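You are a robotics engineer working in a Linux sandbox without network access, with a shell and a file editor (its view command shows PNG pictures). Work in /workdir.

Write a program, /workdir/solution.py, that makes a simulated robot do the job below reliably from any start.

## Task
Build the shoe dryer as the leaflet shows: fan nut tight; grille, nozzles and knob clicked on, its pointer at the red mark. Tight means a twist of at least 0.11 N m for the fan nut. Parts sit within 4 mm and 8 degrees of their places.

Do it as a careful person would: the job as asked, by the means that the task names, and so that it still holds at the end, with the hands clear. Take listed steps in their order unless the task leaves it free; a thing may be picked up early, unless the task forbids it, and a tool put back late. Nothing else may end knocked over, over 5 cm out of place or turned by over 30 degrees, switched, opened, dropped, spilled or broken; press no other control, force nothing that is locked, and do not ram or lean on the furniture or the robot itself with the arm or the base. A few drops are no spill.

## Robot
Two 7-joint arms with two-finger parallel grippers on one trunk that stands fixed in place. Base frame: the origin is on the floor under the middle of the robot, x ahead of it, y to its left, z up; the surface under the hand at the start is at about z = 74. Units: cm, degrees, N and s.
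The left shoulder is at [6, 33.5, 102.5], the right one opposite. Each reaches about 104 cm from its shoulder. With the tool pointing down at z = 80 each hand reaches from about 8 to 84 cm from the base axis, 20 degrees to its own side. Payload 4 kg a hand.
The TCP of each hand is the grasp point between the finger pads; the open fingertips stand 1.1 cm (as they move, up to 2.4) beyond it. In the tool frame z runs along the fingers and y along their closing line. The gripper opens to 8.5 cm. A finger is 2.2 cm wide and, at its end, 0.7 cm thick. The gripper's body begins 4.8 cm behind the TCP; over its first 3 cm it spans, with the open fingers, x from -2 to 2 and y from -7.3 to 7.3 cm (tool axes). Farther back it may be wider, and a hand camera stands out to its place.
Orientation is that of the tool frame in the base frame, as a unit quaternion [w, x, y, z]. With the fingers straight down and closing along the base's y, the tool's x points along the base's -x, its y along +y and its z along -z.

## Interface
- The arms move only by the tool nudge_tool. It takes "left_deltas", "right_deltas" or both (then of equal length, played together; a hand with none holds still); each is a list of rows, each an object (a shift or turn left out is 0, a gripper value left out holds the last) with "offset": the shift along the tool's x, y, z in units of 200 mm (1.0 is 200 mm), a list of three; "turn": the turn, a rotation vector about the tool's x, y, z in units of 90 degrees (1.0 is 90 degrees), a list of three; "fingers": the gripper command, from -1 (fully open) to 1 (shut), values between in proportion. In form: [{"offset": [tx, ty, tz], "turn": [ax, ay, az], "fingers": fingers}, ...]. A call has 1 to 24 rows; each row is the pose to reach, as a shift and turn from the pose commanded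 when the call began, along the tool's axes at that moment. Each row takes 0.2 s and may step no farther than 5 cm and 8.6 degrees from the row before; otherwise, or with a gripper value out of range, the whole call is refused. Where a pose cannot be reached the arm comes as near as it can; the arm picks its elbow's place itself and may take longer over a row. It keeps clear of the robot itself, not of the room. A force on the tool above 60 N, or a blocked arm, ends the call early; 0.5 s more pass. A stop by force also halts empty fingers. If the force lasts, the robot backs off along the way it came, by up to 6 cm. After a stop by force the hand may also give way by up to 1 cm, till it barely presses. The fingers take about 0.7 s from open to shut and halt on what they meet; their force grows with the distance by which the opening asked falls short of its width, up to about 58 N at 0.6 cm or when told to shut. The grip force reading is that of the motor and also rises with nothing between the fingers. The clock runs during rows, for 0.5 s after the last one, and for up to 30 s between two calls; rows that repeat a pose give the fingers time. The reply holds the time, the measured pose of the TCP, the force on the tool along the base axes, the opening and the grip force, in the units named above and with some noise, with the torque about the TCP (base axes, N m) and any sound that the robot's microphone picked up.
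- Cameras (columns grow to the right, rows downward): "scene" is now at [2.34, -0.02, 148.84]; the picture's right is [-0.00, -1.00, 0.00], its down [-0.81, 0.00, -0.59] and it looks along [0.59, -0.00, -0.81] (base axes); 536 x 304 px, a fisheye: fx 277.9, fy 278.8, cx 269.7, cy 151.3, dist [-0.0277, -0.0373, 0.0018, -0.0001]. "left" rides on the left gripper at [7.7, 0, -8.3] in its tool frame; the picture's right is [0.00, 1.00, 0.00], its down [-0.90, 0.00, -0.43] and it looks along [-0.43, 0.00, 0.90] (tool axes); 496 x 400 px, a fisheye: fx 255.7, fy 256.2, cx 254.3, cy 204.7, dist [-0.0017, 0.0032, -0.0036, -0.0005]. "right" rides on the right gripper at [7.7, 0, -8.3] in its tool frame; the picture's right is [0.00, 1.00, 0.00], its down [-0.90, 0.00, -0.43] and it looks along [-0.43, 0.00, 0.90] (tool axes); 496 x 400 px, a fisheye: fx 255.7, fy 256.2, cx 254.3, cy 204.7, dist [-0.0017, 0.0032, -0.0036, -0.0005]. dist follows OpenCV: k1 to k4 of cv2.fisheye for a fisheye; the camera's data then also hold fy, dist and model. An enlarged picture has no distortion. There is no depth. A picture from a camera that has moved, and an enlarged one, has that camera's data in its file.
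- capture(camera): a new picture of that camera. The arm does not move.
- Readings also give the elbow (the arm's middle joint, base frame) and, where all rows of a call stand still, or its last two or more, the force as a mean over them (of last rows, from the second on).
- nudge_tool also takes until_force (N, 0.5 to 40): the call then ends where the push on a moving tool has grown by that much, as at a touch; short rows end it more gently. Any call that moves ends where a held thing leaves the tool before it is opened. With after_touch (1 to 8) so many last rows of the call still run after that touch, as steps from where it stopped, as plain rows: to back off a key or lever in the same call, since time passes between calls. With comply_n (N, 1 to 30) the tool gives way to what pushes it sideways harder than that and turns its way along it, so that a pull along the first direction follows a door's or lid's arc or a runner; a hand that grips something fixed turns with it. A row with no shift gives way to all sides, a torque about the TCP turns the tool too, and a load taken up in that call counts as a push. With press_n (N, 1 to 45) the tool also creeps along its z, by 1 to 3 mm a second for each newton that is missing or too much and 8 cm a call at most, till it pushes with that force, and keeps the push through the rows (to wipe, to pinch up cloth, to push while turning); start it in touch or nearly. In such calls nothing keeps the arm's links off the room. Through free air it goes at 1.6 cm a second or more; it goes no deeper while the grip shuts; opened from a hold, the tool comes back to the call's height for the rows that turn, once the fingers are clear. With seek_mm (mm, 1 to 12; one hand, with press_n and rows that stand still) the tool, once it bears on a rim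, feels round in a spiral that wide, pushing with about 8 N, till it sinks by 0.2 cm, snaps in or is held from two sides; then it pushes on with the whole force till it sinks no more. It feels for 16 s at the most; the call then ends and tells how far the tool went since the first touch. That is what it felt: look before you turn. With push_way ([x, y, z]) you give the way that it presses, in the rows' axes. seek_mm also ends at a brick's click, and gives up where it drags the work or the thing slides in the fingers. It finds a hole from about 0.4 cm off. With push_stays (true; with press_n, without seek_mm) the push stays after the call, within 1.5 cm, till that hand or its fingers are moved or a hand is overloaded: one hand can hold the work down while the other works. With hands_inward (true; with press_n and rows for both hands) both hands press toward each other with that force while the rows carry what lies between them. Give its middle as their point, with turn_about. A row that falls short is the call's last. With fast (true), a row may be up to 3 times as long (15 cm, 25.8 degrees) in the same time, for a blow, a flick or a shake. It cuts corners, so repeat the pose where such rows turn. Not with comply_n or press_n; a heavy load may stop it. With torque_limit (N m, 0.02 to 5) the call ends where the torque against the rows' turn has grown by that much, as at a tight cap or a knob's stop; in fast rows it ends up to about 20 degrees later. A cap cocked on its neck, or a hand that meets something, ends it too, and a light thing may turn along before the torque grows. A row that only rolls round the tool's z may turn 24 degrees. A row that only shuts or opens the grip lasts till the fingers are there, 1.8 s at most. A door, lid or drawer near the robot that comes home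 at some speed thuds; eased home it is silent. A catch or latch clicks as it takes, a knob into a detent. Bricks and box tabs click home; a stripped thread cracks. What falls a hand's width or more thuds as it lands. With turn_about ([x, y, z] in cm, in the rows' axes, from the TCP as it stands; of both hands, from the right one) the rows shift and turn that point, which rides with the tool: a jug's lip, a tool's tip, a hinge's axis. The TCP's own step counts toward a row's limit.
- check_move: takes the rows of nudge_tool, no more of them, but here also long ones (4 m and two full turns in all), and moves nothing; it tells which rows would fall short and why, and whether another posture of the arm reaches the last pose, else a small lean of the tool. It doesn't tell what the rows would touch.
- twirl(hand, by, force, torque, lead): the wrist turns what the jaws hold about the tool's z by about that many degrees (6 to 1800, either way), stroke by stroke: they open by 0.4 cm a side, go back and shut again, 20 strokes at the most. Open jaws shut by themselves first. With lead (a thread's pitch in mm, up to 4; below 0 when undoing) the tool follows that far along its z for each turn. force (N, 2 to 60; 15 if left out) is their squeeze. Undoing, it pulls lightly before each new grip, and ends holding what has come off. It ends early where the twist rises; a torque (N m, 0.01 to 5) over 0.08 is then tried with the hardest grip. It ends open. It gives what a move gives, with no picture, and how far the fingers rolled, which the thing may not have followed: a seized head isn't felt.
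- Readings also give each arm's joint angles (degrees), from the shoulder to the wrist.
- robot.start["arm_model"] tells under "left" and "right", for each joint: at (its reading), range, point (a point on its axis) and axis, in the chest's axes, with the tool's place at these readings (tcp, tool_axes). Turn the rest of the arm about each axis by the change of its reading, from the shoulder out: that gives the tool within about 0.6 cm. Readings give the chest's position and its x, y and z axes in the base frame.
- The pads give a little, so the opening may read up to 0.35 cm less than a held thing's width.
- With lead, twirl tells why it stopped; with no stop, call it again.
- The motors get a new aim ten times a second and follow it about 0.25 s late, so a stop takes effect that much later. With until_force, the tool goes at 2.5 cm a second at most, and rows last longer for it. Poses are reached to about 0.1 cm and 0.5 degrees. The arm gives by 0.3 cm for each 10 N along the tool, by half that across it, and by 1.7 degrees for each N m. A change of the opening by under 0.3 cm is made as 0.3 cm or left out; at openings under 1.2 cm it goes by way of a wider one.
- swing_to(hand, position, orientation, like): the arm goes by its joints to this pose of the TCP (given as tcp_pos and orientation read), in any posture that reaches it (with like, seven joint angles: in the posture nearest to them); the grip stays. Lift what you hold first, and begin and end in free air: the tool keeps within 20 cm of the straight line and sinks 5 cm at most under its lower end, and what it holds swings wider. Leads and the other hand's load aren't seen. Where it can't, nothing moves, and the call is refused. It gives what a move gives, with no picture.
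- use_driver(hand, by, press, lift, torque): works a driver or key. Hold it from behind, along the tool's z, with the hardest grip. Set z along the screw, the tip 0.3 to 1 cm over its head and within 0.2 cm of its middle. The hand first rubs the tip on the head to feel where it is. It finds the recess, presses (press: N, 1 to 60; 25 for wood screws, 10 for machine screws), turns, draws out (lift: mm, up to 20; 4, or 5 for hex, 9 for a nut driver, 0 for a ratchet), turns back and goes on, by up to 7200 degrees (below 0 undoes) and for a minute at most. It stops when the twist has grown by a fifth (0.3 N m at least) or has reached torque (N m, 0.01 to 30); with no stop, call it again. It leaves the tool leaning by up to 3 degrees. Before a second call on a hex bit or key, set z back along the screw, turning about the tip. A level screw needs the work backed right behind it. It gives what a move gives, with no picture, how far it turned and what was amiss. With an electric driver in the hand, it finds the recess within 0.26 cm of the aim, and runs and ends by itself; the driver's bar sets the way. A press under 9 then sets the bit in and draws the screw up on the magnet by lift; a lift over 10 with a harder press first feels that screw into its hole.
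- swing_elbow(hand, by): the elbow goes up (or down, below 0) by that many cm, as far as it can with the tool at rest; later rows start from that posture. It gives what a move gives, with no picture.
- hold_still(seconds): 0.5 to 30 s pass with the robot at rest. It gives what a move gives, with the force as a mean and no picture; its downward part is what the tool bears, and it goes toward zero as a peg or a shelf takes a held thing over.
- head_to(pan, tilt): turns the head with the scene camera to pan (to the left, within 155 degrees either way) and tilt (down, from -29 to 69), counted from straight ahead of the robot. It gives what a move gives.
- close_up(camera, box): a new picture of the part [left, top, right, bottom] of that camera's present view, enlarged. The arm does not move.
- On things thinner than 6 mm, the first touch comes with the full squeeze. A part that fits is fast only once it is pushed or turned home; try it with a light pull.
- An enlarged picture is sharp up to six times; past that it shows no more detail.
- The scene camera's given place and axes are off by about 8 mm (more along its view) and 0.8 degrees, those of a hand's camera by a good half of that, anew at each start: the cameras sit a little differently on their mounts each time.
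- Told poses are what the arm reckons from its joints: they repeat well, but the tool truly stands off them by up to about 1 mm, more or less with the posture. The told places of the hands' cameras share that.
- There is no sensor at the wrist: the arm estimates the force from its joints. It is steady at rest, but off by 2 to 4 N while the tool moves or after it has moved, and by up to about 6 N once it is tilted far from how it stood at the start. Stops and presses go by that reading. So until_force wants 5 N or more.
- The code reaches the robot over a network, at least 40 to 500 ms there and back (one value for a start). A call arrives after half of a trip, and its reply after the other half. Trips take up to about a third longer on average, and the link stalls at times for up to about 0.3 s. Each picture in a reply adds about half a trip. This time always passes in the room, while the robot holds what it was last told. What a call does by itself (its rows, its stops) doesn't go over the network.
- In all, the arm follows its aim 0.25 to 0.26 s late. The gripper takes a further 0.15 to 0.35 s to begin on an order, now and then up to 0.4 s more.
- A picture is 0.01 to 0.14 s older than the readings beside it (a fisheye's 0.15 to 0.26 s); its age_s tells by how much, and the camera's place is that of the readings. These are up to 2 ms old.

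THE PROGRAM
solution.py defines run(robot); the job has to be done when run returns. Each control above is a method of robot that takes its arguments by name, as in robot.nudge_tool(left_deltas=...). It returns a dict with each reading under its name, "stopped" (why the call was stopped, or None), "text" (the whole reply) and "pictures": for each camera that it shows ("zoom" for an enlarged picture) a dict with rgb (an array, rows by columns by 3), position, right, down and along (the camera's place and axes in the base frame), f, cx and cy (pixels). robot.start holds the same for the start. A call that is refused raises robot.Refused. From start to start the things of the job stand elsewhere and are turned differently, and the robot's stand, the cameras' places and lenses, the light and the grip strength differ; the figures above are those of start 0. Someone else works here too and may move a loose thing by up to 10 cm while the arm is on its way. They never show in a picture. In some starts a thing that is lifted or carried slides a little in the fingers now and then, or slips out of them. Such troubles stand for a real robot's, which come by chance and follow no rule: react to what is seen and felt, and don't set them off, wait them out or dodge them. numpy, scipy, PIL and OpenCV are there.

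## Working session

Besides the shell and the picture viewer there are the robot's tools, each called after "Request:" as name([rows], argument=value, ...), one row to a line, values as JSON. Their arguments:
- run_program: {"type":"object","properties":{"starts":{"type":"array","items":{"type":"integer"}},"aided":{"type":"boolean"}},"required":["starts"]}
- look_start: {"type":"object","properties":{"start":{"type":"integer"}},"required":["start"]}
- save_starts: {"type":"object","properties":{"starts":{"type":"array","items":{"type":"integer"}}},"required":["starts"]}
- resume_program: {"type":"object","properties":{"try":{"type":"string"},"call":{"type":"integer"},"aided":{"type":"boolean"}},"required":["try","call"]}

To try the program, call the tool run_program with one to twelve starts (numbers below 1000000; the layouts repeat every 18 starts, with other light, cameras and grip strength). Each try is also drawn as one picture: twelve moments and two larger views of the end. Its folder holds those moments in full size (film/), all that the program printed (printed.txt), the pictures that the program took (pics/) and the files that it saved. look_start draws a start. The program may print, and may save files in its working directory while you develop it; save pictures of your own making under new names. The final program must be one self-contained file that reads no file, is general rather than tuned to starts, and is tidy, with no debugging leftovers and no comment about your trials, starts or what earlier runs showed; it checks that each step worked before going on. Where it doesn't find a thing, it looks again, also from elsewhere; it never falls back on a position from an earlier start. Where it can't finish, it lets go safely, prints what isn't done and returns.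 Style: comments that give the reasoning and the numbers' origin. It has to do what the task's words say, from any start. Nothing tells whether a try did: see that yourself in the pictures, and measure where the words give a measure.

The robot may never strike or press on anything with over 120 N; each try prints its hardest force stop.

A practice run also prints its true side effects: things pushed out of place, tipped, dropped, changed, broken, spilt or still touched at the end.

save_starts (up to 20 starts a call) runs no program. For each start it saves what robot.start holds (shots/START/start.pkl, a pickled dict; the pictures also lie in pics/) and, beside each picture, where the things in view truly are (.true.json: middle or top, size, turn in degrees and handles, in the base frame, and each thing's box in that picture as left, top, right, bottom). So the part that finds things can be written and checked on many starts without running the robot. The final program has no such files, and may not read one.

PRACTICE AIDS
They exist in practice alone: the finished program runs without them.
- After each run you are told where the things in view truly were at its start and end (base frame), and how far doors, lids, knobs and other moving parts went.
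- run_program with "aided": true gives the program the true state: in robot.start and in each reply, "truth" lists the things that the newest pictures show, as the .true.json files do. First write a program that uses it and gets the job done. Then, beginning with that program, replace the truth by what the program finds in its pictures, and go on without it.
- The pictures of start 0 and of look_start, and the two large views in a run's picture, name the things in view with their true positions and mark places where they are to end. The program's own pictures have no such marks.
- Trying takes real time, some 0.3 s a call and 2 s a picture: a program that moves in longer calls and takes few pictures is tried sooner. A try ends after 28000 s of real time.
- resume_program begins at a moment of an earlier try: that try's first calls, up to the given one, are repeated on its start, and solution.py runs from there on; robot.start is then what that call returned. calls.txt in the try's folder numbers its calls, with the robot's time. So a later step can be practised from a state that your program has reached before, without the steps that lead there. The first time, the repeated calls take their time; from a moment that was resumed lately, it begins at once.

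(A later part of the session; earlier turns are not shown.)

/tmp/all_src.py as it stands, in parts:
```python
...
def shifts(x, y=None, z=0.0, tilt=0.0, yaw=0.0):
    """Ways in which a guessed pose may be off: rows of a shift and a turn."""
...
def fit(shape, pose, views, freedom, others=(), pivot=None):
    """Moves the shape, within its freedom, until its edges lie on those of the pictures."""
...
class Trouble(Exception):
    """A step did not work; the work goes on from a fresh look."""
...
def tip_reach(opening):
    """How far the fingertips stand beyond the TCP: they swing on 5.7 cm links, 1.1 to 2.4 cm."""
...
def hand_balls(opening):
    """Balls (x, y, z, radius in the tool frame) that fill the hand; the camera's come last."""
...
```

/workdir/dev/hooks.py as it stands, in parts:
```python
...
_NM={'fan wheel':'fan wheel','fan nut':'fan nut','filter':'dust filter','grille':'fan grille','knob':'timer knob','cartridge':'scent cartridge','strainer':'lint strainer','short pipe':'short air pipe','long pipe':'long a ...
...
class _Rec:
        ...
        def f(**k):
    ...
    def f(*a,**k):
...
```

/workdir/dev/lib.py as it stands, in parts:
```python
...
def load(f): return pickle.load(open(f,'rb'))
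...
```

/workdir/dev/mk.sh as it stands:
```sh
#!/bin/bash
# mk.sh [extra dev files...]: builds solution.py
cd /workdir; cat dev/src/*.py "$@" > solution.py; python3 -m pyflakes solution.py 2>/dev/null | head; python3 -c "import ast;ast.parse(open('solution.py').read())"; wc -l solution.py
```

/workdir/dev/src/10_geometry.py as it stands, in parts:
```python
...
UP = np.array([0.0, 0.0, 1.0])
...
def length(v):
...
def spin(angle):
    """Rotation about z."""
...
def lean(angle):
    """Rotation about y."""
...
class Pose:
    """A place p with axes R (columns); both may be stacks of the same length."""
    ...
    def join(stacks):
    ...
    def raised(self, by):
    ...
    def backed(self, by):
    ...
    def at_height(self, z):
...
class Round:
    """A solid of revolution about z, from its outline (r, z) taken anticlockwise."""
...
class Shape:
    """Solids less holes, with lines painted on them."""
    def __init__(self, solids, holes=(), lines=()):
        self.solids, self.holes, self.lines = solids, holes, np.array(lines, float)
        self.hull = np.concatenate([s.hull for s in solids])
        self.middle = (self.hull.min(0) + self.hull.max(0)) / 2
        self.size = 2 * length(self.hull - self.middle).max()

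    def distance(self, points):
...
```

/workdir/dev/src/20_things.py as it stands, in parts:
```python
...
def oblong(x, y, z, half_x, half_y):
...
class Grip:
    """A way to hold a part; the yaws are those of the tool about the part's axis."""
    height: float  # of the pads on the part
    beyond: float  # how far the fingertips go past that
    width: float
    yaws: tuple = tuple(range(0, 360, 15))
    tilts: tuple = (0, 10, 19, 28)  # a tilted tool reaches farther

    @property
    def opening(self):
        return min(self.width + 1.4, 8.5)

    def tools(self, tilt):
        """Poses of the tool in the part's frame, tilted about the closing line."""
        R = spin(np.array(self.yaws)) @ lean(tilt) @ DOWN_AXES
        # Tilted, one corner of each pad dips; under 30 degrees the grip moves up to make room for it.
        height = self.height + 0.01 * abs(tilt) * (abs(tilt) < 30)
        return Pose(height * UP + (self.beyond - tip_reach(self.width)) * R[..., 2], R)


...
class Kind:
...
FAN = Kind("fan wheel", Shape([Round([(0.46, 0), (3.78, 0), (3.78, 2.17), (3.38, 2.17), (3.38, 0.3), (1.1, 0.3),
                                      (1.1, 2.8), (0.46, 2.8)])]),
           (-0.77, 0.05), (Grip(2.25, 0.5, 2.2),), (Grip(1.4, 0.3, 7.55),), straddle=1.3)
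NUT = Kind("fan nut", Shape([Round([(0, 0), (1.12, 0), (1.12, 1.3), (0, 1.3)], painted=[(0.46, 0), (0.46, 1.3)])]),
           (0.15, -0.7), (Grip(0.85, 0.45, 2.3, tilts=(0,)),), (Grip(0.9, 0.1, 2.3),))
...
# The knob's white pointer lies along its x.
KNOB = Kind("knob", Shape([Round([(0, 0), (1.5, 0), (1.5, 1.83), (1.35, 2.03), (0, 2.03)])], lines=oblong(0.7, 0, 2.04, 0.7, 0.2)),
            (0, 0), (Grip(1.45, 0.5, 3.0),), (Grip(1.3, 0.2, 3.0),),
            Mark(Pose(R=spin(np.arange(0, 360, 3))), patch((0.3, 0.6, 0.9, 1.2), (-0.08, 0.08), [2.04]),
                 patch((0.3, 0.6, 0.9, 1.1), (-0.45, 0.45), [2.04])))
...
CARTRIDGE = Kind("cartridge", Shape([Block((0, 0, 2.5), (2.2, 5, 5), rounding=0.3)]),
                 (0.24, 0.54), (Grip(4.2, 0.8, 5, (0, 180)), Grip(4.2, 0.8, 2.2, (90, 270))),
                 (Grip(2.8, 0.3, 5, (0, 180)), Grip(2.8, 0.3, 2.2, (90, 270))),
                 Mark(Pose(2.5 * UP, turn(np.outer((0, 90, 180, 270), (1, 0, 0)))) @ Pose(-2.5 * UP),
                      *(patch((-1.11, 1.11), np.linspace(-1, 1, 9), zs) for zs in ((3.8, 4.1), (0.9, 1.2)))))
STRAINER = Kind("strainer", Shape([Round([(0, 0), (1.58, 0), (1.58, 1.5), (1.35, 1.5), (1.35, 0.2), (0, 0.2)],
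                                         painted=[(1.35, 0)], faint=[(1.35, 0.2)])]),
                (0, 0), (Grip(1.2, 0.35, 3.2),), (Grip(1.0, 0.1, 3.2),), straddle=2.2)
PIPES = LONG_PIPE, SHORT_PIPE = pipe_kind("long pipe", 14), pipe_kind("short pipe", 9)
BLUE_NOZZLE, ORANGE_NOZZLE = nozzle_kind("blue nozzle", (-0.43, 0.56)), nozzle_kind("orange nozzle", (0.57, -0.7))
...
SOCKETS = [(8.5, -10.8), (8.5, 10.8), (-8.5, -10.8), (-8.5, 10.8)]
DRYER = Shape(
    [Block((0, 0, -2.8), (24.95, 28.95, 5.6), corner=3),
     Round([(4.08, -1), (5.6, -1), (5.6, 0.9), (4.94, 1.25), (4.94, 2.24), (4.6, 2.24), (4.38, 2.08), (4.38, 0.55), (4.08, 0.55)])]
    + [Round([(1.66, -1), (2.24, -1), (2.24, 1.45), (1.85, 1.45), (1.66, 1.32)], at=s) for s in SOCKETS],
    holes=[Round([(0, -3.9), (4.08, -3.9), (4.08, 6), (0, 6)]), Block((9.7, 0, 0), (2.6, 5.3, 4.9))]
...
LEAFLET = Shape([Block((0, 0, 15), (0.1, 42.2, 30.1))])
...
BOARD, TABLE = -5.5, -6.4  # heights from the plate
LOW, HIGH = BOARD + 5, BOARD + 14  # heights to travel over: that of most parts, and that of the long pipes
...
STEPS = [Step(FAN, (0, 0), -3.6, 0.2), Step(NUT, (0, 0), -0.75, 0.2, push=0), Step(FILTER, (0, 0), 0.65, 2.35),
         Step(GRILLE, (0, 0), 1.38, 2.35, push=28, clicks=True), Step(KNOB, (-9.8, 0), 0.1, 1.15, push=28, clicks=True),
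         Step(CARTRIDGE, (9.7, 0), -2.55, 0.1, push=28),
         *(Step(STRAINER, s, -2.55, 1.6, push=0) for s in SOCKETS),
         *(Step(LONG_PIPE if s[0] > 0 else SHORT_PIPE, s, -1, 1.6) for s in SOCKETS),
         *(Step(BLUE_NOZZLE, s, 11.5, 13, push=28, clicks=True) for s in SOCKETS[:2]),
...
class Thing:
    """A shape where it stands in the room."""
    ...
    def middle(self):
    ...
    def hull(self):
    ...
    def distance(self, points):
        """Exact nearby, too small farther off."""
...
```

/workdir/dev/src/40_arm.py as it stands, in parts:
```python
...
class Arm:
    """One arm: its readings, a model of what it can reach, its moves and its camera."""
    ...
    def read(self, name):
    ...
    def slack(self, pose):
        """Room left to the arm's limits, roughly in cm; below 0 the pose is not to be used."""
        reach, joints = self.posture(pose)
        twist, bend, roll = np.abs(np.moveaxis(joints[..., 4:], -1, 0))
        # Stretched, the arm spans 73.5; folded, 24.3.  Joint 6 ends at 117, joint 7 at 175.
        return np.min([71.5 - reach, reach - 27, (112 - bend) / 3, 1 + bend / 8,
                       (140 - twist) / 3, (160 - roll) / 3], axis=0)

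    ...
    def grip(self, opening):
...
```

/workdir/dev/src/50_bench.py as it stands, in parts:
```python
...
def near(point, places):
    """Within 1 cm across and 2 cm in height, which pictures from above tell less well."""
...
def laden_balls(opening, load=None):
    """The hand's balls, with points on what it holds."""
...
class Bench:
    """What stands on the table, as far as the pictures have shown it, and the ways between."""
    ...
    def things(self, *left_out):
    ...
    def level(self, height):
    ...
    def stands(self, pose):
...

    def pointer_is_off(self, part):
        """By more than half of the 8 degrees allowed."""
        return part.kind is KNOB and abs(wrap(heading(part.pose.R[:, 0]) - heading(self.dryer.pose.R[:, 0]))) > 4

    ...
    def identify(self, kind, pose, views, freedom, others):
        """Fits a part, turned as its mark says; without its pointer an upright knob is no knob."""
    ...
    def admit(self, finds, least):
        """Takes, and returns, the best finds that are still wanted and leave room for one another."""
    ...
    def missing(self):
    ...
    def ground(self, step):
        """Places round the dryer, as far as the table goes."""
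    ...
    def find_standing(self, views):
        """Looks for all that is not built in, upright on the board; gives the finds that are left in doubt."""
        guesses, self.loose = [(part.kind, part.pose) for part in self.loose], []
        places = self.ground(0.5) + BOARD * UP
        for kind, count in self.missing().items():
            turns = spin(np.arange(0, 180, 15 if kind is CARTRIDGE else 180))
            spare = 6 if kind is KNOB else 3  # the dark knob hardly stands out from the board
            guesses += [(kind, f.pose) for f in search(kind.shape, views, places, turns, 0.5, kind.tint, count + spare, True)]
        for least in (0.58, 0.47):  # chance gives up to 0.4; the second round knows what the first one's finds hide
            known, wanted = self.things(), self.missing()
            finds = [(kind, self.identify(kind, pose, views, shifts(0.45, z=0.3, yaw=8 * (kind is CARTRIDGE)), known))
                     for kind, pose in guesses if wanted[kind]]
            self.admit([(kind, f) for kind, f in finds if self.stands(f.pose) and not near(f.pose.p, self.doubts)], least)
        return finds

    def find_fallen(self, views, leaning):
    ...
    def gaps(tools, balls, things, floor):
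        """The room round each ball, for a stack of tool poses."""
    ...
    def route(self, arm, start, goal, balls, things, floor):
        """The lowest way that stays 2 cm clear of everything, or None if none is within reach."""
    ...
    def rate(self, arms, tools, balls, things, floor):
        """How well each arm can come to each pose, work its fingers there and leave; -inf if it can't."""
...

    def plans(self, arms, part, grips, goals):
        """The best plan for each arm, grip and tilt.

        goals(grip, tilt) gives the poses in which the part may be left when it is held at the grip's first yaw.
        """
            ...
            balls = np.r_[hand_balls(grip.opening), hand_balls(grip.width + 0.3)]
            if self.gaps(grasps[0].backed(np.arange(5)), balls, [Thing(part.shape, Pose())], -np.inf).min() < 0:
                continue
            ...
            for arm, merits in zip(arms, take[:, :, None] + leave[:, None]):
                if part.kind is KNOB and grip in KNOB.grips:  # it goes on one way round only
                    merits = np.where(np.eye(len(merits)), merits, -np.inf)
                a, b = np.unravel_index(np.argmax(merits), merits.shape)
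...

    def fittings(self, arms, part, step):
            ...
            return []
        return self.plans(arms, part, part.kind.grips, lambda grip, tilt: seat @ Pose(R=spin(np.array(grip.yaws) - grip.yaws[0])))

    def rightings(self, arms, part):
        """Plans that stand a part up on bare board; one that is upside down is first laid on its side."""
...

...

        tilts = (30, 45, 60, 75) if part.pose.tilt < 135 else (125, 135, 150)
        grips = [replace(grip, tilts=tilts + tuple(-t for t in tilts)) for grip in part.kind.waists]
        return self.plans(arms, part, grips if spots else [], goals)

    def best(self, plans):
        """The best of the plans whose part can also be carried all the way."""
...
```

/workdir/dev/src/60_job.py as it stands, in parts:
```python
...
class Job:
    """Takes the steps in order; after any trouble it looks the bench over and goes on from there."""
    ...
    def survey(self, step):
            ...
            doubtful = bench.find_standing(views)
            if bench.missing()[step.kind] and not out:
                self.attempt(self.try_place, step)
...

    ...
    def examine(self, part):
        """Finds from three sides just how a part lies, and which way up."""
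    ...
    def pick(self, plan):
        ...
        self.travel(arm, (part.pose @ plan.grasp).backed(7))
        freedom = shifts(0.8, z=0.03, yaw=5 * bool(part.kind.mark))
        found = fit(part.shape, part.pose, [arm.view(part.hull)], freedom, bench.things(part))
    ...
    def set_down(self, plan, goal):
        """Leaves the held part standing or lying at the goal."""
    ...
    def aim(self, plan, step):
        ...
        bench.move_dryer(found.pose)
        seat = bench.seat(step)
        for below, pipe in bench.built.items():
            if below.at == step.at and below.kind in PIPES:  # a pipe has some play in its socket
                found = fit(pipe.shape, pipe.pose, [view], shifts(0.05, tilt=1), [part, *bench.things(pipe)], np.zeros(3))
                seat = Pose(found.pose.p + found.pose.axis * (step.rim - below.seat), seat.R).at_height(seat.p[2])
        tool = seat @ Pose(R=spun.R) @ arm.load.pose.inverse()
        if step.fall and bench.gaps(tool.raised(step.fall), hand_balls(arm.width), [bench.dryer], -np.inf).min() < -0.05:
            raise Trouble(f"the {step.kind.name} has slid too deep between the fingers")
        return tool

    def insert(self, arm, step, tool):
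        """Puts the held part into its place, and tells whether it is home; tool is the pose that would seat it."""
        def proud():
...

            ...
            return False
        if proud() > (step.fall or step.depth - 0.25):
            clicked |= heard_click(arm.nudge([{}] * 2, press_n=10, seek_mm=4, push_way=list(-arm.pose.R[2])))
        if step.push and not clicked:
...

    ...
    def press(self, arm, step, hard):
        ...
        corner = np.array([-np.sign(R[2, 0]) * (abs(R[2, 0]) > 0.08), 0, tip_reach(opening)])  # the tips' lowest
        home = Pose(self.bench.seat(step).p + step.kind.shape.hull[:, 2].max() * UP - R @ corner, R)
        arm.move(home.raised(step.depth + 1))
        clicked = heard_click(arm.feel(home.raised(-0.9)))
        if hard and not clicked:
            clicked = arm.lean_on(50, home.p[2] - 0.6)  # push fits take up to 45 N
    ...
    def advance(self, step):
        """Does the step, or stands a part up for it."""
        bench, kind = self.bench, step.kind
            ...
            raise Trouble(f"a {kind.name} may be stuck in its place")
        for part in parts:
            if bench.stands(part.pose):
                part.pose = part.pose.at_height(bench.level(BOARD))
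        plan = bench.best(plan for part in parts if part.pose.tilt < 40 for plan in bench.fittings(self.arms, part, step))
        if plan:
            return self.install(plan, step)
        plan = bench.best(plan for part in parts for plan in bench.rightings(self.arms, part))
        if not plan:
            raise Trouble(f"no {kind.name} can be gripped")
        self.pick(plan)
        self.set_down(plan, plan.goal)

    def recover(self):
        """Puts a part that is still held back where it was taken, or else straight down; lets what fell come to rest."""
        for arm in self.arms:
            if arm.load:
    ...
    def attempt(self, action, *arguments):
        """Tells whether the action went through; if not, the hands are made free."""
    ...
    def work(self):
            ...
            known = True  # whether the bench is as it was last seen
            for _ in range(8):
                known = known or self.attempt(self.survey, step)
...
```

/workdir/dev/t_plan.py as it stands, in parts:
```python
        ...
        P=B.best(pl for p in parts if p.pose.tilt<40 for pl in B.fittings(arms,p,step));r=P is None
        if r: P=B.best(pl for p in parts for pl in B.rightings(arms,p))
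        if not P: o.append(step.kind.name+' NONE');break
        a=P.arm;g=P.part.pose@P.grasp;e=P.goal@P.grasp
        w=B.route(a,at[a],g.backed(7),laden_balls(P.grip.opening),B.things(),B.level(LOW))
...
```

```bash
cd /workdir; python3 - <<'E'
def sub(p,*pairs):
    s=open(p).read()
    for a,b in pairs:
        assert s.count(a)==1,(p,a,s.count(a));s=s.replace(a,b)
    open(p,'w').write(s)
sub('dev/src/20_things.py',
('''KNOB = Kind("knob", Shape([Round([(0, 0), (1.5, 0), (1.5, 1.83), (1.35, 2.03), (0, 2.03)])], lines=oblong(0.7, 0, 2.04, 0.7, 0.2)),''',
 '''KNOB = Kind("knob", Shape([Round([(0, 0), (1.5, 0), (1.5, 1.83), (1.35, 2.03), (0, 2.03)], painted=[(0.33, 0)])],
                          lines=oblong(0.7, 0, 2.04, 0.7, 0.2)),'''),
('''DRYER = Shape(
''','''SOCKET_WALL = [(1.66, -1), (2.24, -1), (2.24, 1.45), (1.85, 1.45), (1.66, 1.32)]
SOCKET = Shape([Round(SOCKET_WALL)])
DRYER = Shape(
'''),
('''[Round([(1.66, -1), (2.24, -1), (2.24, 1.45), (1.85, 1.45), (1.66, 1.32)], at=s) for s in SOCKETS]''','''[Round(SOCKET_WALL, at=s) for s in SOCKETS]'''),
('''    @property
    def opening(self):''','''    def mirrored(self, top):
        """The like grip for the part upside down."""
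        return replace(self, height=top - self.height)

    @property
    def opening(self):'''))
sub('dev/src/10_geometry.py',
('''        self.size = 2 * length(self.hull - self.middle).max()
''','''        self.size, self.top = 2 * length(self.hull - self.middle).max(), self.hull[:, 2].max()
'''))
sub('dev/src/40_arm.py',
('''        # Stretched, the arm spans 73.5; folded, 24.3.  Joint 6 ends at 117, joint 7 at 175.
        return np.min([71.5 - reach, reach - 27, (112 - bend) / 3, 1 + bend / 8,
''','''        wrist = pose.p - self.HAND * pose.axis
        trunk = np.hypot(wrist[..., 0], np.maximum(self.sign * wrist[..., 1], 0))  # with the other shoulder
        # Stretched, the arm spans 73.5; folded, 24.3.  Joint 6 ends at 117, joint 7 at 175.
        return np.min([71.5 - reach, reach - 27, trunk - 22, (112 - bend) / 3, 1 + bend / 8,
'''))
sub('dev/src/50_bench.py',
('''        guesses, self.loose = [(part.kind, part.pose) for part in self.loose], []
        places = self.ground(0.5) + BOARD * UP
''','''        def take(guesses, known, least):
            finds = [(kind, self.identify(kind, pose, views, shifts(0.45, z=0.3, yaw=8 * (kind is CARTRIDGE)),
                                          [thing for thing in known if thing.pose is not pose]))
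                     for kind, pose in guesses if self.missing()[kind]]
            self.admit([(kind, f) for kind, f in finds if self.stands(f.pose) and not near(f.pose.p, self.doubts)], least)
            return finds

        guesses, known, self.loose = [(part.kind, part.pose) for part in self.loose], self.things(), []
        take(guesses, known, 0.5)  # what still stands where it stood comes before a look-alike elsewhere
        places = self.ground(0.5) + BOARD * UP
'''),
('''        for least in (0.58, 0.47):  # chance gives up to 0.4; the second round knows what the first one's finds hide
            known, wanted = self.things(), self.missing()
            finds = [(kind, self.identify(kind, pose, views, shifts(0.45, z=0.3, yaw=8 * (kind is CARTRIDGE)), known))
                     for kind, pose in guesses if wanted[kind]]
            self.admit([(kind, f) for kind, f in finds if self.stands(f.pose) and not near(f.pose.p, self.doubts)], least)
        return finds
''','''        take(guesses, self.things(), 0.58)  # chance gives up to 0.4
        return take(guesses, self.things(), 0.47)  # this round knows what the last one's finds hide
'''),
('''        tilts = (30, 45, 60, 75) if part.pose.tilt < 135 else (125, 135, 150)
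        grips = [replace(grip, tilts=tilts + tuple(-t for t in tilts)) for grip in part.kind.waists]
''','''        grips, tilts = part.kind.waists, (30, 45, 60, 75)
        if part.pose.tilt > 135:
            grips, tilts = [grip.mirrored(part.shape.top) for grip in grips], (125, 135, 150)
        grips = [replace(grip, tilts=tilts + tuple(-t for t in tilts)) for grip in grips]
'''),
('''    def pointer_is_off(self, part):''','''    def settle(self, part):
        """The board's height is better known than that of a part on it."""
        gap = part.hull[:, 2].min() - self.level(BOARD)
        if abs(gap) < 0.45:
            part.pose = part.pose.raised(-gap)

    def pointer_is_off(self, part):'''))
sub('dev/src/60_job.py',
('''            if bench.missing()[step.kind] and not out:''','''            if (bench.missing()[step.kind] or step in bench.entered) and not out:'''),
('''yaw=5 * bool(part.kind.mark))''','''yaw=5 * bool(part.kind.mark or part.pose.tilt > 10))'''),
('''        seat = bench.seat(step)
        for below, pipe in bench.built.items():
            if below.at == step.at and below.kind in PIPES:  # a pipe has some play in its socket
                found = fit(pipe.shape, pipe.pose, [view], shifts(0.05, tilt=1), [part, *bench.things(pipe)], np.zeros(3))
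                seat = Pose(found.pose.p + found.pose.axis * (step.rim - below.seat), seat.R).at_height(seat.p[2])
''','''        seat = bench.seat(step)
        if step.at in SOCKETS:  # these fits leave under 1 mm, so the socket is fitted alone, or its pipe, which has some play
            pipe = next((pipe for below, pipe in bench.built.items() if below.at == step.at and below.kind in PIPES), None)
            host = pipe or Thing(SOCKET, seat.at_height(bench.level(0)))
            freedom = shifts(0.05, tilt=1) if pipe else shifts(0.15, z=0.2)
            pose = fit(host.shape, host.pose, [view], freedom, [part, *bench.things(host, bench.dryer)], np.zeros(3)).pose
            seat = Pose(pose.p + pose.axis * host.shape.top, seat.R).at_height(seat.p[2])
'''),
('''        if proud() > (step.fall or step.depth - 0.25):
''','''        if step.push and proud() > step.depth - 0.25:  # not a strainer: dragged about, it tips between the fingers
'''),
('''step.kind.shape.hull[:, 2].max() * UP''','''step.kind.shape.top * UP'''),
('''        if hard and not clicked:''','''        if hard and not clicked and (step.clicks or arm.pose.p[2] > home.p[2] + 0.3):'''),
('''            if bench.stands(part.pose):
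                part.pose = part.pose.at_height(bench.level(BOARD))
''','''            bench.settle(part)
'''))
E
cat > dev/t_right.py <<'E'
import sys;sys.path.insert(0,'/workdir/dev')
from lib import *
KINDS={s.kind.name:s.kind for s in STEPS}
st=load('/workdir/shots/0/start.pkl');rng=np.random.default_rng(0)
cases=[(FAN,167),(FAN,90),(NUT,90),(KNOB,90),(KNOB,180),(CARTRIDGE,90),(CARTRIDGE,180),(STRAINER,90),(STRAINER,180),(LONG_PIPE,88),(SHORT_PIPE,87),(BLUE_NOZZLE,84)]
for kind,tilt in cases:
  if len(sys.argv)>1 and kind.name.split()[-1] not in sys.argv[1:]: continue
  o=[];t=time.time()
  for s in (3,7,8,11,13):
   for rep in range(2):
    bp,bR,L,bare=load(f'/tmp/bench{s}.pkl')
    B=Bench(Pose(bp,bR),[Thing(LEAFLET,Pose(bp+[18,-30,TABLE],lean(31)))]);B.bare=bare if bare.shape[1]==4 else np.c_[bare,np.full(len(bare),3.)]
    B.loose=[Thing(KINDS[n].shape,Pose(p,R),KINDS[n]) for n,p,R in L]
    arms=[Arm(None,x,dict(st)) for x in('left','right')]
    for step in STEPS:
        p=next(p for p in B.loose if p.kind is step.kind);home=p.pose.p;B.loose.remove(p)
        if step.kind is kind: break
        p.pose=B.seat(step);B.built[step]=p
    while True:
        u=rng.uniform();xy=home+(B.seat(step).p-home)*u+rng.normal(0,4,3)
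        p.pose=Pose(xy,spin(rng.uniform(0,360))@lean(tilt));p.pose=p.pose.raised(B.level(BOARD)-p.hull[:,2].min())
        if min(t.distance(p.hull).min() for t in B.things())>0: break
    room=min(t.distance(p.hull).min() for t in B.things());B.loose.append(p);r=f'{room:.1f}'
    for _ in range(3):
        if p.pose.tilt<40: break
        P=B.best(B.rightings(arms,p))
        if not P: r+=' NONE';break
        g=p.pose@P.grasp;w=B.route(P.arm,P.arm.park,g.backed(7),laden_balls(P.grip.opening),B.things(),B.level(LOW))
        r+=f' {P.arm.side[0]}{180-P.grasp.tilt:.0f}m{P.merit:.0f}'+('' if w else 'NOWAY');p.pose=P.goal
    o.append(r)
  print(kind.name,tilt,f'{time.time()-t:.0f}s',' | '.join(o),flush=True)
E
ls /tmp/bench*; time timeout 570 python3 dev/t_right.py
```

```text
/tmp/bench10.pkl
/tmp/bench11.pkl
/tmp/bench12.pkl
/tmp/bench13.pkl
/tmp/bench14.pkl
/tmp/bench16.pkl
/tmp/bench2.pkl
/tmp/bench3.pkl
/tmp/bench5.pkl
/tmp/bench6.pkl
/tmp/bench7.pkl
/tmp/bench8.pkl
fan wheel 167 6s 2.2 NONE | 0.3 NONE | 0.2 r125m-3 NONE | 0.6 r135m-6 r60m-6 | 2.6 r135m-4 r45m-5 | 3.4 r135m-7 r45m-5 | 0.1 r135m-5 r45m-5 | 2.5 r135m-3 r45m-5 | 0.6 l135m-8 r45m-5 | 3.3 r135m-4 r60m-8
fan wheel 90 4s 3.1 NONE | 3.8 NONE | 4.2 r45m-5 | 3.3 r45m-6 | 0.2 NONE | 5.1 r30m-5 | 3.4 r45m-6 | 4.5 r45m-5 | 1.1 r60m-12 | 0.1 r45m-9
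fan nut 90 4s 1.7 NONE | 1.9 NONE | 3.9 NONE | 3.1 NONE | 4.2 NONE | 4.2 NONE | 8.1 NONE | 2.1 r45m-8 | 4.1 l45m-7 | 7.6 r45m-8
knob 90 3s 12.3 r75m-10 | 8.5 r45m-5 | 8.0 r75m-11 | 6.9 r45m-6 | 8.0 r45m-6 | 0.2 r45m-11 | 1.2 NONE | 4.9 r60m-7 | 0.1 NONE | 8.5 NONE
knob 180 6s 1.8 r135m-6 r75m-10 | 10.0 l135m-5 r75m-10 | 8.0 r135m-6 r45m-6 | 11.9 r135m-6 r45m-6 | 2.0 r150m-6 r60m-8 | 4.4 r135m-6 r60m-8 | 6.8 r135m-6 r75m-11 | 3.2 r135m-6 r60m-10 | 3.0 r135m-8 l45m-8 | 11.6 l135m-5 r45m-8
cartridge 90 4s 1.6 NONE | 1.8 r60m-5 | 1.4 l75m-9 | 0.5 r75m-8 | 4.4 r60m-6 | 8.1 r45m-6 | 3.2 NONE | 7.2 r45m-5 | 8.9 NONE | 11.5 NONE
cartridge 180 8s 0.9 r135m-4 l45m-4 | 5.9 l150m-4 r45m-4 | 8.2 r135m-4 r45m-4 | 8.0 r135m-4 r45m-4 | 6.9 r135m-4 r60m-6 | 8.0 r150m-4 r45m-4 | 8.3 r135m-4 r45m-5 | 5.9 r135m-4 r45m-5 | 1.4 r135m-6 l45m-5 | 4.5 r135m-6 l45m-7
strainer 90 4s 1.1 NONE | 1.9 l45m-10 | 1.8 NONE | 3.4 NONE | 1.5 NONE | 0.6 NONE | 2.9 NONE | 0.8 r45m-7 | 1.8 NONE | 2.3 r45m-7
strainer 180 6s 0.7 l135m-8 r60m-11 | 0.5 NONE | 3.1 r135m-7 r45m-7 | 0.2 l135m-9 l45m-8 | 1.3 r150m-7 l45m-12 | 2.2 r150m-7 l45m-12 | 5.3 l135m-7 r45m-6 | 0.6 NONE | 1.0 r150m-9 l45m-9 | 1.3 r150m-9 l45m-9
long pipe 88 5s 1.5 NONE | 2.4 NONE | 1.1 NONE | 2.7 l45m-4 | 3.2 NONE | 0.6 l75m-6 | 0.9 NONE | 1.1 NONE | 1.8 l75m-6 | 0.1 l75m-12
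short pipe 87 4s 1.4 l60m-4 | 3.9 NONE | 0.3 r60m-6 | 3.0 r60m-5 | 0.1 r45m-4 | 2.2 l60m-5 | 3.0 l60m-5 | 2.5 l75m-7 | 2.3 l60m-4 | 3.8 l45m-4
blue nozzle 84 4s 1.4 NONE | 0.2 l75m-14 | 1.5 l75m-5 | 0.6 NONE | 0.4 NONE | 2.3 r45m-5 | 2.3 l75m-6 | 2.4 l45m-5 | 1.0 NONE | 0.2 NONE
real	0m59.396s
user	0m57.892s
sys	0m1.669s
```

```bash
cd /workdir; python3 - <<'E'
s=open('dev/src/50_bench.py').read()
a=s.index('    def rightings(self');b=s.index('    def best(self')
s=s[:a]+'''    def restings(self, part, R):
        """The part in this attitude, turned all round, on a few roomy spots of bare board near it."""
        turns = spin(np.arange(0, 360, 30)) @ R
        hull = (part.shape.hull - part.shape.middle) @ R.T
        poses = Pose(-hull[:, 2].min() * UP, turns) @ Pose(-part.shape.middle)
        places, radius = self.bare[:, :3], length(hull[:, :2]).max()
        room = np.min([t.distance(places + 1.5 * UP) for t in self.things()], axis=0) - radius
        bare = self.bare[:, 3] - min(radius, 4)
        merit = np.minimum(room, 6) + np.minimum(bare, 2) - length(places - part.middle) / 8
        free, found = (room > 1) & (bare > 0), [poses[:0]]
        while free.any() and len(found) < 9:
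            spot = places[free][np.argmax(merit[free])]
            found.append(Pose(spot) @ poses)
            free &= length(places - spot) > 7
        return Pose.join(found)

    def standings(self, arms, part):
        """Plans that stand a part upright on bare board."""
        grips = part.kind.grips if part.pose.tilt < 40 else [grip.slanted(30, 45, 60, 75) for grip in part.kind.waists]
        places = self.restings(part, np.eye(3))
        return self.plans(arms, part, grips, lambda grip, tilt: places)

    def layings(self, arms, part):
        """Plans that lay a part on its side, at such a place and turn that it can then be stood up."""
        others, board = self.things(part), self.level(BOARD)

        @cache
        def easy(grip, side):
            places = self.restings(part, lean(-90 * side) @ spin(-grip.yaws[0]))
            grasps = grip.tools(45 * side)[0], grip.tools(-45 * side)[len(grip.yaws) // 2]
            ease = np.max([self.rate(arms, places @ grasp, hand_balls(grip.opening), others, board) for grasp in grasps], axis=(0, 1))
            return places[ease > ease.max(initial=-np.inf) - 1.5]

        for waist in part.kind.waists:
            grip = replace(waist, height=part.shape.top - waist.height) if part.pose.tilt > 135 else waist
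            yield from self.plans(arms, part, [grip.slanted(*range(45, 151, 15))], lambda _, tilt: easy(waist, np.sign(tilt)))

'''+s[b:]
s=s.replace('''            if self.gaps(grasps[0].backed''','''            if not len(places) or self.gaps(grasps[0].backed''')
s=s.replace('''                if part.kind is KNOB and grip in KNOB.grips:  # it goes on one way round only
''','''                if keyed:  # left only in the turn that goes with its grasp
''')
s=s.replace('''    def plans(self, arms, part, grips, goals):''','''    def plans(self, arms, part, grips, goals, keyed=False):''')
s=s.replace('''        return self.plans(arms, part, part.kind.grips, lambda grip, tilt: seat @ Pose(R=spin(np.array(grip.yaws) - grip.yaws[0])))''',
'''        return self.plans(arms, part, part.kind.grips, lambda grip, tilt: seat @ Pose(R=spin(np.array(grip.yaws) - grip.yaws[0])),
                          keyed=part.kind is KNOB)''')
open('dev/src/50_bench.py','w').write(s)
def sub(p,*pairs):
    s=open(p).read()
    for a,b in pairs:
        assert s.count(a)==1,(p,a,s.count(a));s=s.replace(a,b)
    open(p,'w').write(s)
sub('dev/src/20_things.py',
('''    def mirrored(self, top):
        """The like grip for the part upside down."""
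        return replace(self, height=top - self.height)
''','''    def slanted(self, *tilts):
        return replace(self, tilts=tilts + tuple(-tilt for tilt in tilts))
'''),
('''        return Pose(height * UP + (self.beyond - tip_reach(self.width)) * R[..., 2], R)''',
'''        beyond = self.beyond + max(0.5 - abs(abs(tilt) - 90) / 90, 0)  # square to the part, no corner reaches past its middle
        return Pose(height * UP + (beyond - tip_reach(self.width)) * R[..., 2], R)'''))
s=open('dev/t_right.py').read()
s=s.replace('''        P=B.best(B.rightings(arms,p))
''','''        P=B.best(B.standings(arms,p)) or B.best(B.layings(arms,p))
        for q in sorted([q for q in B.loose if q is not p],key=lambda q:q.distance(p.middle[None]+6*UP)[0])[:3] if not P else ():
            P=B.best(B.standings(arms,q))
            if P: break
''').replace("range(3):\n        if p","range(6):\n        if p").replace("r+=f' {P.arm.side[0]}","r+=' '+('' if P.part is p else '*')+('L' if P.goal.tilt>5 else '')+f'{P.arm.side[0]}").replace("g=p.pose@","g=P.part.pose@").replace(";p.pose=P.goal",";P.part.pose=P.goal")
open('dev/t_right.py','w').write(s)
E
time timeout 570 python3 dev/t_right.py
```

```text
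fan wheel 167 14s 2.2 *r0m-1 *l0m3 *l0m3 *l0m3 *r0m-1 *r0m-1 | 0.3 *r0m-1 *r0m-1 *r0m1 *r0m1 *r0m1 *r0m1 | 0.2 Lr135m-4 l45m-5 | 0.6 Lr135m-6 l45m-5 | 2.6 Lr135m-4 r45m-5 | 3.4 Lr135m-7 r45m-5 | 0.1 Lr135m-5 r45m-5 | 2.5 Lr135m-3 r45m-5 | 0.6 Ll135m-8 r45m-5 | 3.3 Lr135m-4 r45m-5
fan wheel 90 8s 3.1 *r0m-1 *r0m-1 *l0m3 *r0m1 *r0m1 *r0m1 | 3.8 *r0m-1 *l0m3 *r0m-1 *r0m1 *r0m1 *r0m1 | 4.2 r45m-5 | 3.3 l45m-6 | 0.2 Lr75m-6 r45m-5 | 5.1 r45m-5 | 3.4 r45m-6 | 4.5 r45m-5 | 1.1 r60m-12 | 0.1 r45m-9
fan nut 90 11s 1.7 Lr90m-2 l45m-7 | 1.9 Ll90m-2 r45m-8 | 3.9 Lr90m-1 r45m-7 | 3.1 Lr90m-1 r45m-7 | 4.2 Lr90m-1 l45m-9 | 4.2 Lr90m-1 l45m-9 | 8.1 Lr90m-1 r45m-7 | 2.1 r45m-8 | 4.1 l45m-7 | 7.6 r45m-8
knob 90 13s 12.3 r75m-11 | 8.5 r45m-5 | 8.0 l45m-11 | 6.9 r45m-6 | 8.0 r45m-6 | 0.2 r45m-11 | 1.2 Lr105m-2 l45m-7 | 4.9 r45m-7 | 0.1 *l0m3 *l0m3 *l0m2 *r0m3 *r0m3 *r0m3 | 8.5 Lr90m0 l45m-6
knob 180 13s 1.8 Lr135m-6 l45m-5 | 10.0 Ll135m-5 r45m-6 | 8.0 Lr135m-6 r45m-5 | 11.9 Lr135m-6 r45m-5 | 2.0 Lr150m-6 r45m-5 | 4.4 Lr135m-6 r45m-6 | 6.8 Lr135m-6 r45m-6 | 3.2 Lr135m-6 r45m-6 | 3.0 Ll150m-7 r45m-6 | 11.6 Ll135m-5 r45m-7
cartridge 90 23s 1.6 *l0m2 *l0m3 *l0m3 *l0m3 *l0m3 *l0m3 | 1.8 r45m-5 | 1.4 r75m-9 | 0.5 r75m-9 | 4.4 r60m-6 | 8.1 r45m-5 | 3.2 *l0m2 *l0m2 *l0m3 *l0m3 *l0m3 *l0m3 | 7.2 r45m-5 | 8.9 Ll90m-2 r60m-6 | 11.5 Ll90m-2 r60m-6
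cartridge 180 18s 0.9 Lr135m-4 l45m-4 | 5.9 Ll150m-4 r45m-4 | 8.2 Lr135m-4 r45m-4 | 8.0 Lr135m-4 r45m-4 | 6.9 Lr135m-4 r45m-4 | 8.0 Lr150m-4 r45m-4 | 8.3 Lr135m-4 r45m-5 | 5.9 Lr135m-4 r45m-5 | 1.4 Lr135m-5 l45m-5 | 4.5 Lr135m-5 l45m-5
strainer 90 17s 1.1 *l0m2 Ll90m0 l45m-8 | 1.9 l45m-10 | 1.8 Ll90m-3 r45m-8 | 3.4 r60m-12 | 1.5 Lr90m-1 l45m-7 | 0.6 *l0m2 *l0m2 *r0m3 *l0m3 *r0m3 *l0m3 | 2.9 Lr90m1 l45m-8 | 0.8 r45m-7 | 1.8 Ll90m-3 r45m-7 | 2.3 r45m-7
strainer 180 16s 0.7 Ll135m-9 l45m-6 | 0.5 *l0m2 Ll135m-8 r45m-6 | 3.1 Lr135m-7 r45m-7 | 0.2 Ll135m-9 l45m-8 | 1.3 Lr135m-8 r45m-7 | 2.2 Lr135m-7 l45m-7 | 5.3 Ll135m-7 r45m-6 | 0.6 *l0m2 Ll135m-7 r45m-6 | 1.0 Lr150m-9 l45m-9 | 1.3 Lr150m-9 l45m-9
long pipe 88 18s 1.5 *l0m3 *l0m2 *l0m2 *l0m3 *l0m2 *l0m2 | 2.4 *l0m2 l60m-5 | 1.1 Lr105m-1 l45m-4 | 2.7 l45m-4 | 3.2 Ll90m-1 r60m-4 | 0.6 l75m-11 | 0.9 Ll120m-3 r45m-5 | 1.1 Ll105m-9 r45m-4 | 1.8 l75m-6 | 0.1 l75m-12
short pipe 87 8s 1.4 l60m-5 | 3.9 *l0m3 *l0m2 *l0m2 *l0m2 *l0m3 *l0m3 | 0.3 r60m-6 | 3.0 r60m-5 | 0.1 r45m-4 | 2.2 l60m-6 | 3.0 l60m-5 | 2.5 l75m-7 | 2.3 l60m-4 | 3.8 l45m-4
blue nozzle 84 29s 1.4 *l0m2 *l0m2 *l0m2 *l0m3 *l0m3 *l0m3 | 0.2 *l0m2 *l0m3 *l0m3 *l0m3 *l0m3 *l0m3 | 1.5 l75m-5 | 0.6 *l0m3 *l0m3 *l0m3 *l0m3 *l0m3 *l0m3 | 0.4 *l0m3 *l0m3 *l0m3 *l0m3 *l0m3 *l0m3 | 2.3 r45m-5 | 2.3 l75m-6 | 2.4 l45m-5 | 1.0 Ll90m-0 r60m-5 | 0.2 *l0m2 *l0m3 *l0m2 *l0m3 *l0m3 *l0m3
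real	3m6.495s
user	3m3.988s
sys	0m2.667s
```

```bash
cd /workdir; python3 - <<'E'
def sub(p,*pairs):
    s=open(p).read()
    for a,b in pairs:
        assert s.count(a)==1,(p,a,s.count(a));s=s.replace(a,b)
    open(p,'w').write(s)
sub('dev/src/50_bench.py',
('''        free, found = (room > 1) & (bare > 0), [poses[:0]]
''','''        free, found = (room > 1) & (bare > 0), [poses[:0]]
        for other in self.loose:
            if other is not part and not self.stands(other.pose):  # the hand will need room there
                free &= length(places - other.middle) > 13
'''),
('''    def best(self, plans):''','''    def shifting(self, arms, parts):
        """A plan that brings one of these parts a step nearer to where it can be fitted from, or None."""
        neighbours = [other for other in self.loose if other not in parts
                      and any(other.distance(part.middle[None] + 5 * UP) < 8 for part in parts)]
        for planner, chosen in ((self.standings, parts), (self.layings, parts), (self.standings, neighbours)):
            plan = self.best(plan for part in chosen for plan in planner(arms, part))
            if plan:
                return plan
        return None

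    def best(self, plans):'''))
sub('dev/src/60_job.py',
('''        plan = bench.best(plan for part in parts for plan in bench.rightings(self.arms, part))
''','''        plan = bench.shifting(self.arms, parts)
'''),
('''        self.set_down(plan, plan.goal)

    def recover''','''        self.set_down(plan, plan.goal)
        if plan.goal.tilt > 1:  # on its side it settles and rolls a little
            bench.loose[-1].pose = self.examine(bench.loose[-1]).pose

    def recover'''),
('''        for part in parts:
            bench.settle(part)
''','''        for part in bench.loose:
            bench.settle(part)
'''),
('for _ in range(8):','for _ in range(10):'),
('Does the step, or stands a part up for it.','Does the step, or moves a part so that it can be done.'))
s=open('dev/t_right.py').read()
a=s.index("        P=B.best(B.standings");b=s.index("        if not P: r+=")
s=s[:a]+"        P=B.shifting(arms,[p])\n"+s[b:]
s=s.replace("r+=' NONE'","r+=f' NONE(dry {B.dryer.distance(p.hull).min():.1f} leaf {B.obstacles[0].distance(p.hull).min():.1f} at {p.middle[:2].round()})'")
open('dev/t_right.py','w').write(s)
s=open('dev/t_plan.py').read()
s=s.replace("B.best(pl for p in parts for pl in B.rightings(arms,p))","B.shifting(arms,parts)")
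open('dev/t_plan.py','w').write(s)
E
cat > dev/drops.py <<'E'

# ======== development only: lets parts fall on purpose, to practise the recovery
import os,zlib
_CAP=2500
_D={'left':0,'armed':False}
_nudge=Arm.nudge
def _nudge2(self,rows,**o):
    if _D['armed'] and self.load and len(rows)>7 and not o:
        _D['armed']=False;k=int(_D['rng'].integers(2,max(3,int(.8*len(rows))-2)));kind=self.load.kind
        rows=[dict(r,**({'fingers':1-min(self.width+2,8.5)/4.25} if i>=k else {})) for i,r in enumerate(rows[:k+3])]
        _nudge(self,rows);self.load=None;_D['fell']=kind
        raise Trouble('injected drop')
    return _nudge(self,rows,**o)
Arm.nudge=_nudge2
_install=Job.install
def _install2(self,plan,step):
    _D['armed']=_D['left']>0
    try: return _install(self,plan,step)
    finally: _D['armed']=False
Job.install=_install2
def _where(job,kind):
    b=job.bench;job.robot.capture(camera='scene')
    c=[t for t in _S['truth'] if t['name']==_NM[kind.name] and not any(p.kind is kind and length(p.middle-t['centre'])<1 for p in b.things())]
    return c[0] if len(c)==1 else None
def _work(self):
    rng=_D['rng']=np.random.default_rng(zlib.crc32(self.robot.start['pictures']['scene']['rgb'].tobytes()))
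    if not any(self.attempt(self.begin) for _ in range(3)): return
    name,todo=_MENU[int(rng.integers(len(_MENU)))];L('MENU',name);bad=set()
    for k,drops in todo:
        step=STEPS[k]
        if step.at in bad: continue
        _D['left']=drops;known=_D.get('known',True);tries=0
        while tries<6 and step not in self.bench.built:
            tries+=1;_D['fell']=None
            known=known or self.attempt(self.survey,step)
            if known and step not in self.bench.built: known=self.attempt(self.advance,step)
            if _D['fell']:
                tries=0;_D['left']-=1;t=_where(self,step.kind)
                easy=t and t['tilt']<2 and abs(t['foot_top_z'][0]-74.9)<.15
                L('DROP',step.kind.name,t and (t['centre'],t['tilt'],t['foot_top_z']),'easy' if easy else 'HARD')
                if easy:
                    R=spin(t['yaw']+90);self.bench.loose.append(Thing(step.kind.shape,Pose(np.array(t['centre'])-step.kind.shape.middle,R).at_height(self.bench.level(BOARD)),step.kind));known=True
                else: _D['left']=0
        _D['known']=known
        L('RESULT',k,step.kind.name,'ok' if step in self.bench.built else 'FAILED')
        if step not in self.bench.built:
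            bad.add(step.at);_D['known']=False
Job.work=_work
_MENU=[('all small',[(0,2),(1,3),(2,2),(3,2),(4,3),(5,2),(6,3),(7,3),(8,3),(9,3)]),
       ('knob on',[(4,4),(5,2),(6,3),(7,3),(8,3),(9,3),(10,1),(11,1),(12,1),(13,1)]),
       ('pipes on',[(6,0),(7,0),(8,0),(9,0),(10,2),(12,2),(14,3),(16,1),(11,2),(13,2),(15,3),(17,1)])]
E
time timeout 570 python3 dev/t_right.py wheel cartridge strainer pipe nozzle
```

```text
fan wheel 167 10s 2.2 NONE(dry 2.2 leaf 8.9 at [ 64. -12.]) | 0.3 NONE(dry 7.8 leaf 0.3 at [ 74. -18.]) | 0.2 Lr135m-4 l45m-5 | 0.6 Lr135m-6 l45m-5 | 2.6 Lr135m-4 r45m-5 | 3.4 Lr135m-7 r45m-5 | 0.1 Lr135m-5 r45m-5 | 2.5 Lr135m-3 r45m-5 | 0.6 Ll135m-8 r45m-5 | 3.3 Lr135m-4 r45m-5
fan wheel 90 5s 3.1 NONE(dry 8.0 leaf 7.8 at [ 66. -18.]) | 3.8 NONE(dry 4.5 leaf 9.2 at [ 66. -15.]) | 4.2 r45m-5 | 3.3 l45m-6 | 0.2 Lr75m-6 r45m-5 | 5.1 r45m-5 | 3.4 r45m-6 | 4.5 r45m-5 | 1.1 r60m-12 | 0.1 r45m-9
cartridge 90 8s 0.7 r60m-7 | 2.6 NONE(dry 2.6 leaf 8.2 at [ 52. -12.]) | 6.6 l75m-10 | 2.3 NONE(dry 2.3 leaf 14.9 at [ 39. -29.]) | 10.4 Lr105m-2 l45m-6 | 4.1 r45m-5 | 5.1 r75m-7 | 2.0 r45m-5 | 0.9 r45m-5 | 2.4 r75m-8
cartridge 180 18s 3.0 Lr135m-4 l45m-4 | 7.3 Ll135m-4 r45m-4 | 2.4 Lr135m-7 r45m-6 | 8.1 Lr135m-4 r45m-4 | 8.0 Lr150m-5 r45m-4 | 2.5 Lr135m-5 r45m-5 | 8.0 Lr150m-5 r60m-4 | 6.9 Lr135m-4 r45m-5 | 5.5 Lr135m-4 l45m-4 | 6.3 Lr135m-4 l45m-4
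strainer 90 13s 0.5 *l0m2 l45m-7 | 0.6 l60m-10 | 2.3 Lr90m1 r45m-6 | 0.7 r45m-7 | 3.1 Lr90m1 l45m-8 | 1.7 r45m-10 | 0.0 *l0m2 NONE(dry 0.0 leaf 31.2 at [50.  9.]) | 0.0 *l0m2 NONE(dry 0.0 leaf 31.7 at [49.  9.]) | 1.4 Ll75m-1 Ll75m-0 Ll75m-0 l45m-6 | 0.9 l45m-10
strainer 180 20s 1.7 Lr135m-6 l45m-6 | 1.2 *l0m3 *l0m3 *l0m2 *l0m2 Ll135m-7 l45m-7 | 1.3 Lr135m-7 r45m-7 | 2.3 Lr135m-6 l45m-6 | 3.2 Ll135m-8 l45m-8 | 1.3 Lr135m-7 r45m-7 | 0.8 *l0m2 Ll135m-7 r45m-6 | 3.2 Lr135m-7 r45m-7 | 2.1 Lr150m-9 l45m-9 | 2.2 Lr135m-7 l45m-10
long pipe 88 16s 5.4 NONE(dry 10.2 leaf 21.4 at [81. 30.]) | 2.0 *l0m2 *l0m2 NONE(dry 17.8 leaf 40.4 at [76. 49.]) | 1.3 Ll120m-7 r45m-4 | 0.3 Ll90m-2 r60m-4 | 3.3 l60m-8 | 1.2 Ll90m-1 r60m-4 | 3.4 Ll105m-2 r45m-4 | 1.6 Ll105m-1 r45m-4 | 2.9 l60m-5 | 0.3 NONE(dry 1.2 leaf 0.3 at [69. -4.])
short pipe 87 7s 1.1 l60m-4 | 3.5 NONE(dry 3.5 leaf 21.3 at [72. 27.]) | 1.5 l60m-7 | 3.5 l45m-4 | 0.5 *l0m3 l75m-6 | 1.0 l60m-5 | 1.5 l60m-6 | 2.7 l60m-5 | 1.5 l45m-4 | 3.9 l75m-6
blue nozzle 84 4s 3.0 l45m-4 | 1.0 l60m-10 | 1.0 r45m-3 | 1.0 r45m-6 | 0.9 l75m-7 | 2.7 r45m-4 | 2.1 l60m-5 | 0.9 r45m-6 | 3.6 l45m-3 | 1.4 l75m-6
real	1m39.923s
user	1m38.339s
sys	0m1.760s
```

```bash
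cd /workdir; time timeout 570 python3 dev/t_plan.py 3 7 8 11 13
```

```text
3 5s fan :r10(18,8)m-2 fan :r0(-9,7)m-2 filt:l10(-1,5)m1 gril:r10(34,8)m1 knob:r0(-91,-14)m1 cart:l10(89,-27)m1 stra:r19(6,-18)m-2 stra:l0(-8,2)m-0 stra:l0(-17,6)m-0 stra:l0(3,-3)m-0 long:l19(-0,-1)m1 long:l10(3,2)m2 shor:l0(-6,6)m3 shor:l0(-64,-3)m3 blue:l19(105,-1)m-0 blue:l10(-80,2)m1 oran:l0(4,6)m2 oran:l0(3,12)m2
7 5s fan :r0(2,6)m-1 fan :r0(-30,6)m-2 filt:r0(6,6)m1 gril:r0(1,6)m2 knob:r0(-55,121)m0 cart:r0(-13,-20)m1 stra:r0(-9,4)m0 stra:r10(-15,0)m-0 stra:r0(11,-0)m0 stra:l0(-21,4)m-0 long:r19(5,7)m0 long:l10(-4,-2)m2 shor:l10(6,6)m2 shor:l0(22,4)m3 blue:r0(32,4)m2 blue:l10(98,-2)m0 oran:r10(-3,40)m2 RIGHT oran:l45(-30,130)m-3 oran:l0(-7,4)m2
8 5s fan :r0(12,1)m-1 fan :r0(26,1)m-1 filt:r0(3,1)m1 gril:r0(-3,1)m2 knob:r0(19,-35)m1 cart:r0(-31,-25)m2 stra:r0(8,-0)m0 stra:r10(-14,-4)m-0 stra:l0(-13,8)m-1 stra:l0(7,-7)m-0 long:l28(-80,5)m-0 long:l10(3,3)m2 shor:l10(-7,-9)m2 shor:l0(11,-7)m3 blue:r0(29,-0)m2 blue:l10(104,3)m1 oran:l0(0,8)m1 RIGHT oran:l45(-39,129)m-4 oran:l0(7,-7)m2
11 5s fan :r0(-5,3)m-1 fan :r0(-31,3)m-2 filt:r0(-24,3)m1 gril:r0(-7,3)m2 knob:r0(4,103)m1 cart:r10(120,-27)m1 stra:r0(11,1)m-0 stra:l10(-125,5)m-1 stra:l10(131,-5)m-1 stra:l0(-13,-4)m-0 long:l28(-75,8)m-1 long:l10(2,5)m1 shor:l10(-6,-5)m2 shor:l0(27,-4)m2 blue:r10(20,1)m1 blue:l19(105,6)m0 oran:l10(79,-5)m1 RIGHT oran:l45(35,124)m-4 oran:l0(-3,-4)m2
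13 5s fan :r0(14,5)m-1 fan :r0(-37,5)m-2 filt:l0(5,-5)m1 gril:r0(5,5)m2 knob:r0(21,-33)m1 cart:l0(55,-30)m2 stra:r0(-1,4)m-0 stra:l0(-7,-6)m-0 stra:l0(-22,-5)m-1 stra:l0(10,0)m-1 long:l10(0,7)m2 long:l0(-3,-6)m3 shor:l0(-70,-5)m3 RIGHT shor:l75(13,147)m-6 shor:l0(-7,0)m3 blue:r10(7,4)m1 blue:l0(-67,-6)m2 oran:l0(3,-5)m2 oran:l0(-3,0)m2
real	0m25.327s
user	0m24.985s
sys	0m0.544s
```

```bash
cd /workdir; dev/mk.sh dev/hooks.py dev/drops.py
```

```text
1751 solution.py
```

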